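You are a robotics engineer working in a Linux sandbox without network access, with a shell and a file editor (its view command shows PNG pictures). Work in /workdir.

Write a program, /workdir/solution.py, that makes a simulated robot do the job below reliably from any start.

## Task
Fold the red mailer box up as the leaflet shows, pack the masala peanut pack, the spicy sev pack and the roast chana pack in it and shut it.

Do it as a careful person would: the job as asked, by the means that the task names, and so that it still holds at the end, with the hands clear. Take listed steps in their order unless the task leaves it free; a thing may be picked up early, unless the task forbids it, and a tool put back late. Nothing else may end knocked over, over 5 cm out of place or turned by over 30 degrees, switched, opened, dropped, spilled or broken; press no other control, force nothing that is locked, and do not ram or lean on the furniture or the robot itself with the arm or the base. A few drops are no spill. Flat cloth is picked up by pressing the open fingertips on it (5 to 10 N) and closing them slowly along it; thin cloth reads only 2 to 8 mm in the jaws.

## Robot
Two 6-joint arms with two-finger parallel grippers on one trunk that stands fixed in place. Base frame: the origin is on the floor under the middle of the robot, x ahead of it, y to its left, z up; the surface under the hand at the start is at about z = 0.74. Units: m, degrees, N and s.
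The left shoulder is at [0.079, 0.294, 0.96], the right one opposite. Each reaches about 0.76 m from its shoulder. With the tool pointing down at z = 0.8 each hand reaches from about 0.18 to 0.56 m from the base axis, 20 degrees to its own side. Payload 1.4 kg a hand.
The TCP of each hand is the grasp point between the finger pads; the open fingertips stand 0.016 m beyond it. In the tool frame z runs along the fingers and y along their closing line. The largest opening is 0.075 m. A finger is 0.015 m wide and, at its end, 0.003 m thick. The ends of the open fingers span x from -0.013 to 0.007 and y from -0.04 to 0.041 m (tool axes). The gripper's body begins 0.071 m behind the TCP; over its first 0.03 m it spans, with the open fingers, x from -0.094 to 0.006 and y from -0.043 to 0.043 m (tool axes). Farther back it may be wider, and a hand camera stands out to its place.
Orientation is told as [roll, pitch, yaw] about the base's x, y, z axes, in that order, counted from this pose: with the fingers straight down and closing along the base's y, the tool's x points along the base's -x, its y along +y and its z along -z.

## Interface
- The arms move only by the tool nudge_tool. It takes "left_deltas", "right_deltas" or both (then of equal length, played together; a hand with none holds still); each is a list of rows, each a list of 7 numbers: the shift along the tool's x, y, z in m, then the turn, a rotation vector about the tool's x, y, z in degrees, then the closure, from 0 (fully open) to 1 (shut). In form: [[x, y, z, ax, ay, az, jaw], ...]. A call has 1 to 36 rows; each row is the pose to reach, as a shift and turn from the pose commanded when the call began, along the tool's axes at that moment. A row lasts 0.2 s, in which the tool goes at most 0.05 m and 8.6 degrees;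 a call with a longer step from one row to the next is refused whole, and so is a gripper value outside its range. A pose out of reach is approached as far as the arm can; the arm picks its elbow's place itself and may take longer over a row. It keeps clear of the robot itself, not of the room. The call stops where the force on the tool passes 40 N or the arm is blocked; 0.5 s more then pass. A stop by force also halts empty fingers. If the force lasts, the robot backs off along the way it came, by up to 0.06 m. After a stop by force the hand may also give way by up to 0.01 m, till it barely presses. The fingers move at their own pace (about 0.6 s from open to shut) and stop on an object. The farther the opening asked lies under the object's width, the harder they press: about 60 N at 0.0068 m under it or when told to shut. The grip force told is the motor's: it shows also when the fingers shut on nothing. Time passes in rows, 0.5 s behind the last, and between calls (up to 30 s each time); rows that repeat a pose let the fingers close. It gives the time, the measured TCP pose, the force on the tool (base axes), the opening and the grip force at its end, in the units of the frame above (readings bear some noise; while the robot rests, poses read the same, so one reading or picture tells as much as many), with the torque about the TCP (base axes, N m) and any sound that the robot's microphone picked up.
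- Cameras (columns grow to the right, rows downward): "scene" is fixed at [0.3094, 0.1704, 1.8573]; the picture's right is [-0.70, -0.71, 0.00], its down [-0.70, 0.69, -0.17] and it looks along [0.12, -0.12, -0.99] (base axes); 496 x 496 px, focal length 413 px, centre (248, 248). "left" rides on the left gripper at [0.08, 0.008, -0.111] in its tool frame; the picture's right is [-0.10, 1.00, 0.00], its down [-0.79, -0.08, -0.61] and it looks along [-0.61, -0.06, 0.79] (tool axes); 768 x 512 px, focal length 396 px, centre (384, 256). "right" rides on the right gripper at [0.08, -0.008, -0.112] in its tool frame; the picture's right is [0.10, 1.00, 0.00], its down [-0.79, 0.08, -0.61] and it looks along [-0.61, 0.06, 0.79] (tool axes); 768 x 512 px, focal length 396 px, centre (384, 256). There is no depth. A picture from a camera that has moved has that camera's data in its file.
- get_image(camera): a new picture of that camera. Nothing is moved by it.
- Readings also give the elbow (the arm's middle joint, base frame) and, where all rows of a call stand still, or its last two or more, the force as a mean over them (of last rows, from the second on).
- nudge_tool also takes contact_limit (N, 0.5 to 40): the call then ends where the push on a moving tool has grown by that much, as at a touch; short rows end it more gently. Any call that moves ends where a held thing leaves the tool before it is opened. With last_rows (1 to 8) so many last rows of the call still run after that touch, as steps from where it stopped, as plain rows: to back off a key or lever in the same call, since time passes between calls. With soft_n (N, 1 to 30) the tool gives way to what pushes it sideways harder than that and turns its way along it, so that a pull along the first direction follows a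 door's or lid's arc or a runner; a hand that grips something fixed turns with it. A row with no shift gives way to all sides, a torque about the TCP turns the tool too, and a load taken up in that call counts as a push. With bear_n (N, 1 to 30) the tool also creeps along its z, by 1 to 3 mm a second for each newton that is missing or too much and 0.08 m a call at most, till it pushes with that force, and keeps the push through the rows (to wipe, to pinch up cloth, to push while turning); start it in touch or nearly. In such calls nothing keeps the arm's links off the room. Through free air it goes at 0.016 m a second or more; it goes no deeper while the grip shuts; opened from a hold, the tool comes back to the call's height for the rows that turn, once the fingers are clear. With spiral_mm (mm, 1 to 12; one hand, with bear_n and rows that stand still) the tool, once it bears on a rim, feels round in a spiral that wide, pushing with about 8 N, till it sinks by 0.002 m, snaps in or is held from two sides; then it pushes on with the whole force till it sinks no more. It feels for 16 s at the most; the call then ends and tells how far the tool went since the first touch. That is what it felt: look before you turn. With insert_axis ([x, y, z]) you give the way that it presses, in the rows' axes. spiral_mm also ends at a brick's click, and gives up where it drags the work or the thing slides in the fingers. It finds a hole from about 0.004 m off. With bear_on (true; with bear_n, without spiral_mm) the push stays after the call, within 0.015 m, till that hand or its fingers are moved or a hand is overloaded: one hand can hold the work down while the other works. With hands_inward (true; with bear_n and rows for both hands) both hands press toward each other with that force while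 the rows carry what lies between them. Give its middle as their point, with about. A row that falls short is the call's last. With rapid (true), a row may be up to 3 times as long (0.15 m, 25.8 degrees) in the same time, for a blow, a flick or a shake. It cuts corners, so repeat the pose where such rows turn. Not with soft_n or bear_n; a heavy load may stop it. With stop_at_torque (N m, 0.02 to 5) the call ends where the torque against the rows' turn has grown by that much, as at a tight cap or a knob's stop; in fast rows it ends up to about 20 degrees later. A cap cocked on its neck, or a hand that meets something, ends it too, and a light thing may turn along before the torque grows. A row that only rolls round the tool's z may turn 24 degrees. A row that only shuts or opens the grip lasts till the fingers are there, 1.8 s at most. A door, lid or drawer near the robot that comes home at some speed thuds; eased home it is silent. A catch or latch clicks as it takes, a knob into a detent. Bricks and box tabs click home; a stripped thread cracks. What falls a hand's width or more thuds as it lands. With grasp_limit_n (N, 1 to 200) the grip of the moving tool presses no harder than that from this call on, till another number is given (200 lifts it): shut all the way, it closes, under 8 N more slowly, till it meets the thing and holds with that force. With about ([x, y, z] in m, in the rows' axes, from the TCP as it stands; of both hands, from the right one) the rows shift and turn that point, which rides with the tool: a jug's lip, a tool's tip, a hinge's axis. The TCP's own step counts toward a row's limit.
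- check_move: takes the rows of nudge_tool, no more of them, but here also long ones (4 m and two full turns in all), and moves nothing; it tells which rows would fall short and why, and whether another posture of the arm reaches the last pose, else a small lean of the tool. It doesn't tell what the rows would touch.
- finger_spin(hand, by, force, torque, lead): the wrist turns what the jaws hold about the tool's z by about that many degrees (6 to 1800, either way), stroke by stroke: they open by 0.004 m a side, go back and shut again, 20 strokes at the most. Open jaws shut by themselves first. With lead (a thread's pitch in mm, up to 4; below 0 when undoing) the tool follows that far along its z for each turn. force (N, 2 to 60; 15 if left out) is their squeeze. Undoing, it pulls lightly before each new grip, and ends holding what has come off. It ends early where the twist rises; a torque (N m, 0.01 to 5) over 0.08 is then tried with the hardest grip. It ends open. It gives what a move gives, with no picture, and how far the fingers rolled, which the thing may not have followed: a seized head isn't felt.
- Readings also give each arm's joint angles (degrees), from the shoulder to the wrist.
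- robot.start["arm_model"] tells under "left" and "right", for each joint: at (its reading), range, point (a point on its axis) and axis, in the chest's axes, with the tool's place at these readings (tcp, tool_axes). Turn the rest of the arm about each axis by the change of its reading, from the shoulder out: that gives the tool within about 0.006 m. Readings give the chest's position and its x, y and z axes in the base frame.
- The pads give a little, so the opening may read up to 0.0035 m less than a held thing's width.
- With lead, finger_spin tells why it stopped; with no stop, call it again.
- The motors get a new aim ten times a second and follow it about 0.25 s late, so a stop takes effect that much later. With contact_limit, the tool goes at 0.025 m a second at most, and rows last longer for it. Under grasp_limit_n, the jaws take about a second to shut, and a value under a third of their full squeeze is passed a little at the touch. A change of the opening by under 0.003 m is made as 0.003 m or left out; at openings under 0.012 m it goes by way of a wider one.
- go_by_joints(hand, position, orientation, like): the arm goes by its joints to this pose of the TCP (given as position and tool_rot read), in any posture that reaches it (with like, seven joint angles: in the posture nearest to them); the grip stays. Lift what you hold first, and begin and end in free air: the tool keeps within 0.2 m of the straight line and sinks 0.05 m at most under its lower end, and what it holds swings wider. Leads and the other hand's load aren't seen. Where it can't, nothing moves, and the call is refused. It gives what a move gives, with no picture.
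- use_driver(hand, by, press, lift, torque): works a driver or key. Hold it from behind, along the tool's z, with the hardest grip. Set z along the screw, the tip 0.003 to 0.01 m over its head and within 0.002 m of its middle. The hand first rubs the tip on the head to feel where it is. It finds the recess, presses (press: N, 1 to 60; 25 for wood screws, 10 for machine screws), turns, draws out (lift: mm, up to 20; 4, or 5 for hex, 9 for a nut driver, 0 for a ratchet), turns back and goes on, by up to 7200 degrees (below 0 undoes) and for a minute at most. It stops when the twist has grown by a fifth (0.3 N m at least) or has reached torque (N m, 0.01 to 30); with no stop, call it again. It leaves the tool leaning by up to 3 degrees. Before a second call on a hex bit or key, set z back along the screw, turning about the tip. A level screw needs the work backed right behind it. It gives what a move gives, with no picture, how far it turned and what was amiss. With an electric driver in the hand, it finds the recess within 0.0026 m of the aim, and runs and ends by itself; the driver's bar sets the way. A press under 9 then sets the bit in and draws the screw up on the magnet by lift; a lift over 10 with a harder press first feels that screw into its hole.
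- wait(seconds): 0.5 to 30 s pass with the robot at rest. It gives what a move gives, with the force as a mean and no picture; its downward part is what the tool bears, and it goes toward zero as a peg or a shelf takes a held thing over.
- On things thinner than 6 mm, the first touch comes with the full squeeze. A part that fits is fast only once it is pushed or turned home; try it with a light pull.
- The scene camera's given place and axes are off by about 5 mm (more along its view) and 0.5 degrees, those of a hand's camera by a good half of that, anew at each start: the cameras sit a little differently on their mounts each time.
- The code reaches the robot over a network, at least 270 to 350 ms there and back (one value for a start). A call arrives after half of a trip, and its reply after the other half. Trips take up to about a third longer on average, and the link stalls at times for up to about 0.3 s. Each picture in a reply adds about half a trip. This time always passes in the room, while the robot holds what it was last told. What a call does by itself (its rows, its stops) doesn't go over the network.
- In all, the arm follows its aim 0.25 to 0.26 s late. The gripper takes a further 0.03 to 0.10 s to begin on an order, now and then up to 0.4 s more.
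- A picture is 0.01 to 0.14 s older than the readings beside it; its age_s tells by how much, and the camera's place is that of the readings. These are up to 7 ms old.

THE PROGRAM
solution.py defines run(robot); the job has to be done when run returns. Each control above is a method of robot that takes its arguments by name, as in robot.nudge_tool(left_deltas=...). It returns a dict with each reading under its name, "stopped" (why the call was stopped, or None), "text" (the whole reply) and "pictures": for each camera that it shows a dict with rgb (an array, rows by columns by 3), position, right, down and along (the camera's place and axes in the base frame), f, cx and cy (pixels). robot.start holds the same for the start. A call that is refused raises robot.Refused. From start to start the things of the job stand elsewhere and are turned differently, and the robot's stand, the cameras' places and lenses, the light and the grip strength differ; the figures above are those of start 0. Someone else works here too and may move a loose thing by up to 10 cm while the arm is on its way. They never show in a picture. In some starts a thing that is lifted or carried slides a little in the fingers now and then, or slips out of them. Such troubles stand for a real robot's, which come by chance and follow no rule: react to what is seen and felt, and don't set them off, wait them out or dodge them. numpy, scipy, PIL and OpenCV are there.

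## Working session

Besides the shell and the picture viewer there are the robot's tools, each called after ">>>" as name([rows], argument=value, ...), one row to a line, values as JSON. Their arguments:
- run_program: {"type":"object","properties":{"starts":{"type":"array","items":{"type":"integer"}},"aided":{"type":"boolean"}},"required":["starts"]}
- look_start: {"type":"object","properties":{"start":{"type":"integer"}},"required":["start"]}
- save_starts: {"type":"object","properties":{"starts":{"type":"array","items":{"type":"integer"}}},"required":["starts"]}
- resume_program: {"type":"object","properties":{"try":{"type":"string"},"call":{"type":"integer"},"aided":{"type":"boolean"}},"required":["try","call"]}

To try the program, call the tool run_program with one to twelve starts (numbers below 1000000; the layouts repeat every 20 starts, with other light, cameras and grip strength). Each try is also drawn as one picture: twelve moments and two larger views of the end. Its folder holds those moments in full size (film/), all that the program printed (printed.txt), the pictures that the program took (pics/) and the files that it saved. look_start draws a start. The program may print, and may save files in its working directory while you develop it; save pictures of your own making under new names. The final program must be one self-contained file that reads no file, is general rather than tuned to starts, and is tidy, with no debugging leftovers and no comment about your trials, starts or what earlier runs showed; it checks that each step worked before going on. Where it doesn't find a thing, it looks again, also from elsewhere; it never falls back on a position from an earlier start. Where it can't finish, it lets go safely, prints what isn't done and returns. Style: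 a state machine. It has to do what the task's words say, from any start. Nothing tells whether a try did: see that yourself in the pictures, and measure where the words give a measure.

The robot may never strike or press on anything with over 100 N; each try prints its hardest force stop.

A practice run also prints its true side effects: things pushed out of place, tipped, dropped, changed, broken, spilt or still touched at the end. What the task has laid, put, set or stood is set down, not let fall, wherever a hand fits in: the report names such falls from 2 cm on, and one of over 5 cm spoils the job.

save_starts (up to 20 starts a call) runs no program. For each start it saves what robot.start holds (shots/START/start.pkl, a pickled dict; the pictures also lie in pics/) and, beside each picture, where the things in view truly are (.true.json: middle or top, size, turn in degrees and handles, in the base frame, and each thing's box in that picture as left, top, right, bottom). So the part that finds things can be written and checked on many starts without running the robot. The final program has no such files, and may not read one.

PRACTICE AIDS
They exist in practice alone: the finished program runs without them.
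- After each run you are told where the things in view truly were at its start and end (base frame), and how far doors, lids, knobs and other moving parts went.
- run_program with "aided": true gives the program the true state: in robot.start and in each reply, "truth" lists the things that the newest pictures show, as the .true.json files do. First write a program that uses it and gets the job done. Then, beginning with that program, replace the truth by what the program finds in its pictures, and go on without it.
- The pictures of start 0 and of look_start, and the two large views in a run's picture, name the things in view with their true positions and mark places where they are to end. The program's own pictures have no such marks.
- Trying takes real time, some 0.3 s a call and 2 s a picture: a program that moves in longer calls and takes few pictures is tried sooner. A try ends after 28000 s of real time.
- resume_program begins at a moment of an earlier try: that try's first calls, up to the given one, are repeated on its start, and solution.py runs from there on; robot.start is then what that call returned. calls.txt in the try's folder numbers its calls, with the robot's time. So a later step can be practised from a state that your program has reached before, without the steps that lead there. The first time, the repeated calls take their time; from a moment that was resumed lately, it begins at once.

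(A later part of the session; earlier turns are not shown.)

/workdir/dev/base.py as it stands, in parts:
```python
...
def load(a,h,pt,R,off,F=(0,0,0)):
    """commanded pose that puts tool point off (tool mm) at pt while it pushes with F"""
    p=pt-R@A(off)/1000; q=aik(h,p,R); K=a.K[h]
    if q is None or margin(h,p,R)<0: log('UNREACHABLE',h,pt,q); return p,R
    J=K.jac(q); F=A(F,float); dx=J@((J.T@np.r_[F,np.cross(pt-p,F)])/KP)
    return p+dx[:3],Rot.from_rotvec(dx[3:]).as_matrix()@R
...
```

```bash
cd /workdir && cat dev/v1.py dev/see.py dev/v5.py dev/b2.py dev/c1.py dev/c2.py dev/b1.py; cat dev/geo.py
```

```text
"""free 6-dof camera error per picture, box from truth"""
import sys,pickle,glob,json,os,time; os.chdir('/tmp')
for f in ('lib','box','see'): exec(open(f'/workdir/dev/{f}.py').read())
np.set_printoptions(precision=1,suppress=True,linewidth=200)
TN={'front wall':'front','back wall':'back','lid':'lid','tuck flap':'tuck'}
for _s,_n in(('left','L'),('right','R')):
    for _a,_b in(('front ear','fear'),('back ear','bear'),('outer wall','outer'),('wall top','top'),('inner wall','inner'),('lid wing','wing')): TN[f'{_s} {_a}']=_b+_n
def eye_of(view,e):
    piv=view.eye[0] if view.camera=='scene' else view.tool[0]+view.tool[1]@TIP; Q=turn(e[3:])
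    return piv+e[:3]+Q@(view.eye[0]-piv),Q@view.eye[1]
def shift_search(view,e,Rs,ts,most):
    sc=4 if view.camera!='scene' else 1; eye=eye_of(view,e); S=silhouette(view,eye,Rs,ts,sc).astype(np.float32)
    W=cv2.resize(np.clip((view.red-0.36)*8,-1,1)*(1-view.hidden),S.shape[::-1],interpolation=cv2.INTER_AREA); m=most//sc
    k=np.ones((2*m+1,)*2); c=cv2.matchTemplate(np.pad(W,m),S,cv2.TM_CCORR); y,x=np.unravel_index(c.argmax(),c.shape)
    return vec(x-m,y-m)*sc
def fit(view,pose,angles,free=(),sig=(6,6,6,4,4,4)):
    x=np.r_[np.zeros(6),pose,[angles.get(n,0) for n in free]]; x0=x.copy(); S=np.r_[sig,.3,.3,.3,.3,.3,.3,[5]*len(free)]
    def model(x): return eye_of(view,x[:6]),*frames(x[6:12],{**angles,**dict(zip(free,x[12:]))})
    d=shift_search(view,x[:6],*model(x)[1:],60 if view.camera!='scene' else 10)
    for reach in (0,28,20,14,10,7,5,4,3,3) if view.camera!='scene' else (0,6,4,3,3,3):
        k,flat,u,n=expected_edges(view,*model(x))
        if len(k)<10: return None
        off,ok=found_edges(view,u,n,reach) if reach else (n@d,np.ones(len(k),bool))
        def res(x):
            eye,Rs,ts=model(x); p=RIM_PANEL[k[ok]]
            return np.sum((view.pixels(np.einsum('nij,nj->ni',Rs[p],flat[ok])+ts[p],eye)-u[ok])*n[ok],1)-off[ok]
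        r=res(x); J=np.array([(res(x+1e-2*v)-r)*100 for v in np.eye(len(x))]).T; dx=np.zeros(len(x)); s=max(reach/4,1) if reach else 15
        for it in range(6):
            w=1/(1+((r+J@dx)/(s*(1+3*(it<2))))**2)**2/(3*s)**2
            H=J.T@(w[:,None]*J)+np.diag(S**-2.); dx=-np.linalg.solve(H,J.T@(w*r)+(x-x0)/S**2)
        x=x+dx
    r=res(x); return dict(x=x,sd=np.sqrt(np.diag(np.linalg.inv(H))),n=len(k),good=np.sum(np.abs(r)<1.5)/len(k),rms=np.median(np.abs(r)),model=model(x))
def overlay(view,model,label=''):
    im=np.clip(view.rgb[...,::-1]*(1-0.35*view.hidden[...,None]*vec(1,1,0)),0,255).astype(np.uint8).copy()
    k,flat,u,n=expected_edges(view,*model); off,ok=found_edges(view,u,n,3)
    for p,o,g in zip(u,off,ok): cv2.circle(im,tuple(int(v*16) for v in p),24,(0,255,0) if g and abs(o)<1.5 else (255,0,255),-1,shift=4)
    if view.camera!='scene': im=im[::-1,::-1].copy()
    else: im=np.pad(im,((8,8),(136,136),(0,0)))
    cv2.putText(im,label,(5,22),0,0.7,(0,255,255),2); return im
def sheet(ims,cols,scale,out='/tmp/m.png'):
    while len(ims)%cols: ims.append(ims[0]*0)
    cv2.imwrite(out,cv2.resize(np.vstack([np.hstack(ims[i:i+cols]) for i in range(0,len(ims),cols)]),None,fx=scale,fy=scale,interpolation=cv2.INTER_AREA))
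def truth_of(start):
    T={}
    for f in glob.glob(f'/workdir/shots/{start}/pics/*.true.json'):
        d=json.load(open(f))
        for t in (d if isinstance(d,list) else d.get('things',d)): T[t['name']]=t
    return T
if __name__=='__main__':
    ims=[]
    for st in range(20):
        s=pickle.load(open(f'/workdir/shots/{st}/start.pkl','rb')); b=truth_of(st)['red mailer box']; pose=vec(b['centre'][0]*1000,b['centre'][1]*1000,(b['yaw']+180)%180-90,0,0,0); line=f'{st:2d}'
        for cam in('scene','left'):
            v=View(cam,s['pictures'][cam],s); t0=time.time(); r=fit(v,pose,{},sig=(6,6,6,4,4,4) if cam!='scene' else (5,5,8,.6,.6,.6))
            if r: line+=f" {cam[0]} {r['x'][:6]} n{r['n']} g{r['good']:.2f} m{r['rms']:.2f} red{np.percentile(v.red[v.red>.3],50):.2f}"; 
            if r and st in(1,2,5,9): ims.append(overlay(v,r['model'],str(st)))
        print(line)
    sheet(ims,4,0.45)
# ---------------------------------------------------------------- seeing
import cv2
from scipy.ndimage import map_coordinates, uniform_filter1d
NAMES=list(PANELS)
def _rims():
    """A map of the flat blank, and points along each panel's edges with the way out and whether the edge is cut."""
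    chart=np.full((600,600),-1,np.int32); rows=[]
    for k,(_,_,poly) in enumerate(PANELS.values()):
        cv2.fillPoly(chart,[np.round((np.array(poly)+300)*16).astype(np.int32)],k,shift=4)
    for k,(_,_,poly) in enumerate(PANELS.values()):
        poly=np.array(poly); ahead=np.roll(poly,-1,0); sense=np.sign(np.sum(poly[:,0]*ahead[:,1]-poly[:,1]*ahead[:,0]))
        for a,b in zip(poly,ahead):
            n=int(np.linalg.norm(b-a)/6); out=sense*unit(b-a)[::-1]*(1,-1)
            for p in a+np.outer((np.arange(n)+.5)/max(n,1),b-a):
                x,y=np.round(p+2*out+300).astype(int); rows.append((k,*p,*out,chart[y,x]<0))
    rows=np.array(rows); flat=np.zeros((len(rows),1))
    return chart,rows[:,0].astype(int),np.c_[rows[:,1:3],flat],np.c_[rows[:,3:5],flat],rows[:,5]>0
CHART,RIM_PANEL,RIM,RIM_OUT,RIM_CUT=_rims()
def _block(x,y,z): return np.array(np.meshgrid(x,y,z),float).reshape(3,-1).T
def hand_parts(hand,width):
    """Corners of the convex parts of a gripper in the tool frame: fingers, body, motor, camera."""
    finger=np.r_[_block((-6,6),(0,3),16),_block((-80,6),(0,24),-45),_block((-95,6),(0,24),-58)]
    return [(finger+(0,width/2,0))*(1,s,1) for s in(1,-1)]+[_block((-95,8),(-46,46),(-58,-88)),_block((-74,-14),(-30,30),(-85,-195)),
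            np.r_[_block((66,102),(-24,24),(-133,-100)),_block(-15,(-6,6),-120)]]
class View:
    """A picture: where its camera is said to be, how red each pixel is, and which pixels the robot hides."""
    def __init__(self,camera,picture,reading):
        self.camera=camera; self.rgb=cv2.GaussianBlur(picture['rgb'].astype(np.float32),(0,0),0.8)
        r,g,b=self.rgb.transpose(2,0,1); self.red=np.clip((r-g-np.abs(g-b))/(r+12),0,1)
        self.f,self.centre=picture['f'],vec(picture['cx'],picture['cy'])-0.5
        self.eye=vec(*picture['position'])*1000,np.c_[picture['right'],picture['down'],picture['along']]
        self.hidden=np.zeros(self.red.shape,np.uint8)
        for hand in HANDS:
            p,R=tool_pose(reading,hand); parts=[p+P@R.T for P in hand_parts(hand,reading[hand+'_grip_width']*1000)]
            joints=forward(hand,np.delete(reading[hand+'_joint angles'],2))[2]
            if hand==camera: self.tool=p,R; parts,slack=parts[:3],3
            else:
                parts+=[np.r_[a+BALL*45,b+BALL*45] for a,b in zip(joints[1:4],joints[2:5])]; slack=12
            for P in parts:
                P=(P[:,None]+BALL*slack).reshape(-1,3); P=P[(P-self.eye[0])@self.eye[1][:,2]>12]
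                if len(P)>2: cv2.fillConvexPoly(self.hidden,cv2.convexHull(self.pixels(P,self.eye).astype(np.int32)),1)
    def pixels(self,P,eye):
        Q=(P-eye[0])@eye[1]
        return self.centre+self.f*Q[...,:2]/np.maximum(Q[...,2:],5)
    def rays(self,pixels,eye): return np.c_[(pixels-self.centre)/self.f,np.ones(len(pixels))]@eye[1].T
BALL=np.array([unit(v) for v in _block((-1,0,1),(-1,0,1),(-1,0,1)) if v.any()])
def tool_pose(reading,hand):
    R=Rotation.from_euler('xyz',reading[hand+'_tool_rot'],degrees=True).as_matrix()@DOWN
    return vec(*reading[hand+'_position'])*1000,R
def frames(pose,angles):
    """Turn and shift of every panel in the room; pose is x, y, yaw, lift and the tilts about the box's x and y."""
    B=rot(EZ,pose[2])@turn(vec(pose[4],pose[5],0)); T=fold(angles)
    return B@np.array([T[n][0] for n in NAMES]),np.array([T[n][1] for n in NAMES])@B.T+(pose[0],pose[1],TABLE+pose[3])
def facing(Rs,ts,at): return np.where(np.einsum('kj,kj->k',at-ts,Rs[:,:,2])>CARD/2,CARD,0.0)
def nearest_card(Rs,ts,at,rays):
    """How far along each ray it first meets the card."""
    C=np.einsum('kj,kji->ki',at-ts,Rs)[:,None]; D=rays@Rs
    s=(facing(Rs,ts,at)[:,None]-C[...,2])/(D[...,2]+1e-9)
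    x,y=np.clip(np.round(C[...,:2]+s[...,None]*D[...,:2]+300),0,599).astype(int).transpose(2,0,1)
    return np.where((CHART[y,x]==np.arange(len(Rs))[:,None])&(s>0),s,np.inf).min(0)
def expected_edges(view,eye,Rs,ts):
    """The rim points at which red should end in this view: their numbers, flat places, pixels and outward ways."""
    R,t=Rs[RIM_PANEL],ts[RIM_PANEL]; face=facing(Rs,ts,eye[0])[RIM_PANEL]; flat=RIM+np.outer(face,EZ)
    place=lambda q:np.einsum('nij,nj->ni',R,q)+t
    P=place(flat); u=view.pixels(P,eye); depth=(P-eye[0])@eye[1][:,2]
    way=view.pixels(place(flat+np.cross(EZ,RIM_OUT)),eye)-u; n=way[:,::-1]*(1,-1); n/=np.linalg.norm(n,axis=1)[:,None]+1e-9
    spread=np.sum((view.pixels(place(flat+RIM_OUT),eye)-u)*n,1); n*=np.sign(spread)[:,None]
    cut=np.sum((view.pixels(place(RIM+np.outer(CARD-face,EZ)),eye)-u)*n,1)*RIM_CUT
    inside=(depth>30)&(u>4).all(1)&(u<np.array(view.red.shape[::-1])-5).all(1)
    k=np.flatnonzero(inside); k=k[view.hidden[u[k,1].astype(int),u[k,0].astype(int)]==0]
    spread=np.abs(spread[k])+0.02; by=np.maximum(2.5,1.6*spread)
    within,beyond=(nearest_card(Rs,ts,eye[0],view.rays(u[k]+(s*by)[:,None]*n[k],eye)) for s in(-1,1))
    seen=np.abs(within-depth[k])<by/spread+3
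    k=k[seen&(np.isinf(beyond)|((cut[k]>2)&(beyond>depth[k])))]
    return k,flat[k],u[k],n[k]
def found_edges(view,u,n,reach):
    """How far out from each pixel red really ends, and whether it does so clearly."""
    t=np.arange(-reach-3,reach+4.0); x,y=(u[:,None]+t[:,None]*n[:,None]).transpose(2,0,1)
    red=map_coordinates(view.red,(y,x),order=1,mode='nearest'); hid=map_coordinates(view.hidden,(y,x),order=0,cval=1)
    level=np.minimum(red,0.55); drop=(level[:,:-4]+level[:,1:-3]-level[:,3:-1]-level[:,4:])/2
    drop*=(hid[:,:-4]+hid[:,4:]==0)&(red[:,:-4]>0.3)
    best=1+np.argmax((drop*(1-0.4*(t[2:-2]/reach)**2))[:,1:-1],1); i=np.arange(len(u))
    a,b,c=(drop[i,best+d] for d in(-1,0,1))
    return t[best+2]+np.clip((a-c)/np.minimum(2*(a-2*b+c),-1e-3),-1,1),b>0.17
def silhouette(view,eye,Rs,ts,scale):
    image=np.zeros(np.array(view.red.shape)//scale,np.uint8)
    for R,t,(_,_,poly) in zip(Rs,ts,PANELS.values()):
        P=np.c_[poly,np.full(len(poly),CARD/2)]@R.T+t
        cv2.fillPoly(image,[np.clip(((view.pixels(P,eye)+.5)/scale-.5)*8,-3e4,3e4).astype(np.int32)],1,shift=3)
    return image
"""per-edge residuals on the flat blank"""
__name__='x'; exec(open('/workdir/dev/v1.py').read())
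res={}
for st in range(20):
    s=pickle.load(open(f'/workdir/shots/{st}/start.pkl','rb')); b=truth_of(st)['red mailer box']; pose=vec(b['centre'][0]*1000,b['centre'][1]*1000,(b['yaw']+180)%180-90,0,0,0)
    for cam in('left','scene'):
        v=View(cam,s['pictures'][cam],s); r=fit(v,pose,{},sig=(6,6,6,4,4,4) if cam!='scene' else (5,5,8,.6,.6,.6)); eye,Rs,ts=r['model']
        k,flat,u,n=expected_edges(v,eye,Rs,ts); off,ok=found_edges(v,u,n,6 if cam=='left' else 3); p=RIM_PANEL[k]
        sp=np.sum((v.pixels(np.einsum('nij,nj->ni',Rs[p],flat+RIM_OUT[k])+ts[p],eye)-u)*n,1)
        for kk,o,g,a in zip(k,off,ok,sp):
            if g and a>0.3: res.setdefault((NAMES[RIM_PANEL[kk]].rstrip('LR'),round(RIM[kk,0]),abs(round(RIM[kk,1])),cam[0]),[]).append(o/a)
last=None
for key in sorted(res):
    if len(res[key])>3 and abs(np.median(res[key]))>0.55: print(key,f'{np.median(res[key]):.1f}',end='; ')
CTX['mute']=('touch','seat','release','down','press','shove','tilt','flat','under','out','raise','over','spread','sink')
def run(robot):
    arms,box=again(robot,'062_start0/upright_left')
    a=arms.aim['right']; h=box.world((-56.4,0,1.35)); Q=rot(box.R@EY,10)
    arms.move('right',a.but(point=h+Q@(a.point-h),R=Q@a.R),tag='turn'); peek(arms,box,'left')
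    roll_side(arms,box,'left','right')
    arms.move('left',arms.aim['left'].but(jaw=0.4),grasp_limit_n=200,loose=True,tag='open'); peek(arms,box,'left','openL')
    arms.move('left',arms.aim['left'].but(point=box.world((-20,85,110))),tag='up'); peek(arms,box,'right','upL')
CTX['mute']=('down','ease','open','up','out','near')
import os
def run(robot):
    arms,box=again(robot,'067_start0/seatedL_left')
    let_go(arms,box,'right',90); park(arms,'right')
    grab_side(arms,box,'left')
    carry(arms,box,'left',vec(8,89.7,25),tool(0,65),eval(os.environ.get('POSE','(375,190,-3)')))
    arms.move('left',arms.aim['left'].but(point=arms.where('left'),push=(0,0,-15)),step=12,tag='lean'); peek(arms,box,'right','poseC')
    fold_ear(arms,box,'right',1); fold_ear(arms,box,'right',-1)
    roll_side(arms,box,'right','left')
    arms.move('right',arms.aim['right'].but(point=arms.aim['right'].point+(0,0,90)),tag='up'); peek(arms,box,'right','seatedR')
CTX['mute']=('pump','ease','open','up')
def run(robot):
    arms,box=again(robot,'069_start0/hardR_right')
    seat(arms,box,'right')
    arms.move('right',arms.aim['right'].but(point=arms.aim['right'].point+(0,0,100)),tag='up'); peek(arms,box,'right','seatedR'); park(arms,'right')
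    carry(arms,box,'left',vec(8,89.7,25),tool(0,65),(380,100,0))
    let_go(arms,box,'left',90); peek(arms,box,'left','poseD'); park(arms,'left')
    pack_all(arms,box)
CTX['mute']=('touch','seat','release','down','press','shove')
def run(robot):
    CTX['n']=83; arms,box=begin(robot,(410,106,90)); box.angles.update(lid=-29,front=74,back=86,bearL=-34,bearR=-34,fearL=-24,fearR=-24)
    turn_box(arms,box,(400,170,12))
    arms.swing(left=[Aim((400,440,880),tool(-60,60))])
    R=tool(78,55)
    arms.swing(right=[box.aim((-5,-140,120),R,jaw=1)])
    hold(arms,box,'right',(-5,-58),R,20)
    fold_ear(arms,box,'left',1); fold_ear(arms,box,'left',-1)
    arms.swing(left=[box.aim((0,260,90),tool(-60,60))])
    lift_side(arms,box,'left')
    if robot.start.get('mock'): box.angles.update(outerL=49,topL=10,innerL=5)
    roll_side(arms,box,'left')
"""offline clearance model and preview"""
import sys,pickle,numpy as np,cv2
sys.path.insert(0,'/workdir/dev')
exec(open('/workdir/dev/lib.py').read()); exec(open('/workdir/dev/box.py').read()); A=np.array
def boxpts(x,y,z,s=10):
    g=np.meshgrid(*[np.linspace(a,b,max(2,int(abs(b-a)/s)+1)) for a,b in(x,y,z)],indexing='ij'); P=np.stack(g,-1).reshape(-1,3)
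    return P[np.isin(P[:,0],x)|np.isin(P[:,1],y)|np.isin(P[:,2],z)]
def cyl(a,b,r,s=12):
    a=A(a,float);b=A(b,float);d=b-a;L=np.linalg.norm(d);d/=L;u=np.cross(d,[.3,.5,.8]);u/=np.linalg.norm(u);v=np.cross(d,u)
    return A([a+d*l+r*(u*np.cos(t)+v*np.sin(t)) for l in np.linspace(0,L,max(2,int(L/s)+1)) for t in np.linspace(0,2*np.pi,max(5,int(6.3*r/s)),endpoint=False)])
def _finger():
    P=[]
    for z in np.linspace(16,-58,20):
        lo=np.interp(-z,[-16,58],[-5,-94]); t=np.interp(-z,[-16,45,58],[2.5,24,24])
        for x in np.linspace(lo,6,max(3,int((6-lo)/4))): P+=[(x,0,z),(x,t,z)]
        for y in np.linspace(0,t,max(2,int(t/4)))[1:-1]: P+=[(lo,y,z),(6,y,z)]
    return A(P)
FING=_finger()
BODY=np.vstack([boxpts((-94,6),(-43,43),(-85,-58),7),cyl((-44,0,-85),(-44,0,-195),29),boxpts((-94,-70),(-15,15),(-105,-85))])
def hand(h,jaw):
    w=37.5*(1-jaw); cy=8 if h=='left' else -8
    cam=np.vstack([boxpts((68,100),(cy-15,cy+15),(-132,-103),7),cyl((-15,0,-120),(80,cy,-120),6)])
    return {'tip':np.vstack([FING*[1,s,1]+[0,s*w,0] for s in(1,-1)]),'body':BODY,'cam':cam}
def armpts(h,p,R,jaw):
    """world mm"""
    out={k:p+v@R.T for k,v in hand(h,jaw).items()}
    q=inverse(h,p,R)
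    if q is not None:
        _,_,P,AX=forward(h,q); n=AX[1]; up=AX[4]*SIDE[h]; W=P[4]
        out['wrist']=np.vstack([cyl(W+up*30,W+up*85,29),cyl(P[3]-n*35,P[3]+n*35,33),cyl(P[3],W+up*55,22)])
        out['arm']=np.vstack([cyl(P[2],P[3],38,18),cyl(P[1],P[2],38,18)])
    return out
def pdist(P,poly):
    poly=A(poly,float); a=poly; b=np.roll(poly,-1,0); d=b-a
    t=np.clip(((P[:,None]-a)*d).sum(-1)/np.maximum((d*d).sum(-1),1e-9),0,1); D=np.linalg.norm(P[:,None]-a-t[...,None]*d,axis=-1).min(1)
    c=((a[:,1]>P[:,1:2])!=(b[:,1]>P[:,1:2]))&(P[:,:1]<a[:,0]+(P[:,1:2]-a[:,1])*d[:,0]/np.where(d[:,1]==0,1e-9,d[:,1]))
    return np.where(c.sum(1)%2==1,0,D)
def clear(pts,O,th,ang,lim=12):
    """list of (distance, part, panel) below lim; tip parts are split into end and finger"""
    B=rot([0,0,1],th); T=fold(ang); res=[]
    for k,P in pts.items():
        Q=(P-A(O))@B
        if Q[:,2].min()<lim: res.append((round(Q[:,2].min(),1),k,'table'))
        for n,(R,t) in T.items():
            L=(Q-t)@R; m=np.abs(L[:,2]-1.35)<lim+2
            if not m.any(): continue
            d=np.hypot(pdist(L[m,:2],PANELS[n][2]),np.maximum(np.abs(L[m,2]-1.35)-1.35,0))
            if d.min()<lim:
                kk=k
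                if k=='tip': kk='f%d'%(16-np.tile(FING[:,2],2)[m][d<d.min()+1].min())
                res.append((round(d.min(),1),kk,n))
    return sorted(res)
def armgap(a,b):
    from scipy.spatial import cKDTree
    best=(999,)
    for k,P in a.items():
        t=cKDTree(P)
        for l,Q in b.items(): best=min(best,(round(t.query(Q)[0].min()),k,l))
    return best
def chest(pts):
    P=np.vstack(list(v for k,v in pts.items() if k!='arm'))
    return round(np.hypot(np.maximum(P[:,0]-165,0),np.maximum(np.abs(P[:,2]-900)-20,0)).min())
def preview(O,th,ang,arms,az=200,el=30,S=400,sc=0.75,label=''):
    B=rot([0,0,1],th); v=A([np.cos(np.radians(az))*np.cos(np.radians(el)),np.sin(np.radians(az))*np.cos(np.radians(el)),np.sin(np.radians(el))])
    r=np.cross([0,0,1],v); r/=np.linalg.norm(r); u=np.cross(v,r); c=A(O)+[0,0,90]
    pr=lambda P:np.c_[S/2+sc*(P-c)@r,S/2-sc*(P-c)@u]
    im=np.full((S,S,3),(170,185,150),np.uint8); items=[]
    for n,(R,t) in fold(ang).items():
        P=(np.c_[A(PANELS[n][2]),np.full(len(PANELS[n][2]),1.35)]@R.T+t)@B.T+A(O)
        nn=B@R[:,2]; g=0.55+0.45*abs(nn@A([.3,.4,.86])); items.append((P.mean(0)@v-(500 if P[:,2].max()<750 else 0),P,(50*g,50*g,220*g)))
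    for i,pts in enumerate(arms):
        for k,P in pts.items():
            for p in P: items.append((p@v,p,{'tip':(0,0,0),'cam':(0,160,220)}.get(k,(200,80,0) if i else (90,90,90))))
    for _,P,col in sorted(items,key=lambda x:x[0]):
        if P.ndim==1: cv2.circle(im,tuple(int(x) for x in pr(P[None])[0]),1,col,-1)
        else:
            uv=pr(P).astype(np.int32); cv2.fillPoly(im,[uv],col); cv2.polylines(im,[uv],True,(20,20,90),1)
    cv2.putText(im,label,(3,12),0,0.4,(0,0,0),1); return im
def layouts():
    import json,glob
    L=[]
    for s in range(20):
        for f in glob.glob(f'/workdir/shots/{s}/pics/*.true.json'):
            d=json.load(open(f)); d=d if isinstance(d,list) else d.get('things',d)
            b=[t for t in d if t['name']=='red mailer box']
            if b: L.append((b[0]['centre'][0]*1000,b[0]['centre'][1]*1000,b[0]['yaw']+90)); break
    return L
def ease(h,a):
    q=inverse(h,a.tcp,a.R)
    return -99 if q is None else min(margin(h,a.tcp,a.R),q[2]-20)
def gpts(h,a,jaw=1): return {k:v for k,v in armpts(h,a.tcp,a.R,jaw if a.jaw is None else a.jaw).items()}
def merge(L): return {k:np.vstack([p[k] for p in L if k in p]) for k in('tip','body','cam')}
```

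```bash
cd /workdir && python - <<'E'
import pickle,numpy as np,cv2,json,glob
ims=[]
for st in (0,3,7,12):
    s=pickle.load(open(f'shots/{st}/start.pkl','rb'))
    for cam in('left','right'):
        ims.append(s['pictures'][cam]['rgb'][150:330,200:570,::-1])
cv2.imwrite('/tmp/m.png',np.vstack([np.hstack(ims[i:i+2]) for i in range(0,8,2)]))
zs=set()
for st in range(20):
    for f in glob.glob(f'shots/{st}/pics/*.true.json'):
        d=json.load(open(f)); d=d if isinstance(d,list) else d.get('things',d)
        for t in d:
            if t['name'] in('red mailer box','spicy sev pack'): zs.add((t['name'],t['centre'][2],tuple(t['size'])))
print(zs); print([ (t['name'],list(t)) for t in d][:30])
E
grep -h -A1 "angle" runs/051_start0/log.txt | cut -c1-200 | head -40
```

```text
{('red mailer box', 0.741, (0.186, 0.113, 0.003)), ('spicy sev pack', 0.757, (0.078, 0.042, 0.018))}
[('red mailer box', ['name', 'centre', 'size', 'yaw', 'tilt', 'foot_top_z', 'box']), ('masala peanut pack', ['name', 'centre', 'size', 'yaw', 'tilt', 'foot_top_z', 'box']), ('red mailer box inside', ['name', 'top', 'size', 'yaw']), ('spicy sev pack', ['name', 'centre', 'size', 'yaw', 'tilt', 'foot_top_z', 'box']), ('roast chana pack', ['name', 'centre', 'size', 'yaw', 'tilt', 'foot_top_z', 'box']), ('red mailer box front wall', ['name', 'centre', 'moves', 'axis', 'pivot', 'now', 'shut_open', 'box']), ('red mailer box right front ear', ['name', 'centre', 'handles', 'moves', 'axis', 'pivot', 'now', 'shut_open', 'box']), ('red mailer box left front ear', ['name', 'centre', 'handles', 'moves', 'axis', 'pivot', 'now', 'shut_open', 'box']), ('red mailer box right outer wall', ['name', 'centre', 'moves', 'axis', 'pivot', 'now', 'shut_open', 'box']), ('red mailer box right wall top', ['name', 'centre', 'moves',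 'axis', 'pivot', 'now', 'shut_open', 'box']), ('red mailer box left outer wall', ['name', 'centre', 'moves', 'axis', 'pivot', 'now', 'shut_open', 'box']), ('red mailer box back wall', ['name', 'centre', 'moves', 'axis', 'pivot', 'now', 'shut_open', 'box']), ('red mailer box right inner wall', ['name', 'centre', 'handles', 'moves', 'axis', 'pivot', 'now', 'shut_open', 'box']), ('red mailer box right back ear', ['name', 'centre', 'handles', 'moves', 'axis', 'pivot', 'now', 'shut_open', 'box']), ('red mailer box left wall top', ['name', 'centre', 'moves', 'axis', 'pivot', 'now', 'shut_open', 'box']), ('red mailer box left back ear', ['name', 'centre', 'handles', 'moves', 'axis', 'pivot', 'now', 'shut_open', 'box'])]
   angle 141.33166367270874
  SEE  {'front': 141.5, 'back': 12.4, 'fearL': -13.4, 'fearR': -13.4, 'lid': 7.1} ([0.412, 0.114, 0.741], 92.0, 0)
--
   angle 147.80277771277207
  SEE  {'front': 146.8, 'back': 12.4, 'fearL': -27.9, 'fearR': -27.9, 'lid': 7.1} ([0.412, 0.114, 0.741], 92.0, 0)
--
   angle 154.27749985208612
  SEE  {'front': 154.5, 'back': 12.4, 'fearL': -54.1, 'fearR': -54.1, 'lid': 7.1} ([0.412, 0.114, 0.741], 92.0, 0)
--
   angle 142.38710303503987
  SEE  {'back': 138.2, 'front': 70.2, 'lid': -33.1, 'bearL': -6.5, 'fearL': -15.5, 'fearR': -15.6, 'bearR': -6.5, 'wingR': 0.6} ([0.41, 0.106, 0.741], 90.0, 0)
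--
   angle 149.1761687349804
  SEE  {'back': 145.4, 'front': 70.1, 'lid': -42.1, 'bearL': -23.3, 'fearL': -15.4, 'fearR': -15.5, 'bearR': -23.3, 'wingR': 0.6} ([0.41, 0.106, 0.741], 90.0, 0)
--
   angle 156.3339039270045
  SEE  {'back': 154.4, 'front': 70.0, 'lid': -50.5, 'bearL': -53.3, 'fearL': -15.3, 'bearR': -53.3, 'wingR': 0.6, 'fearR': -15.4} ([0.41, 0.106, 0.741], 90.0, 0)
```

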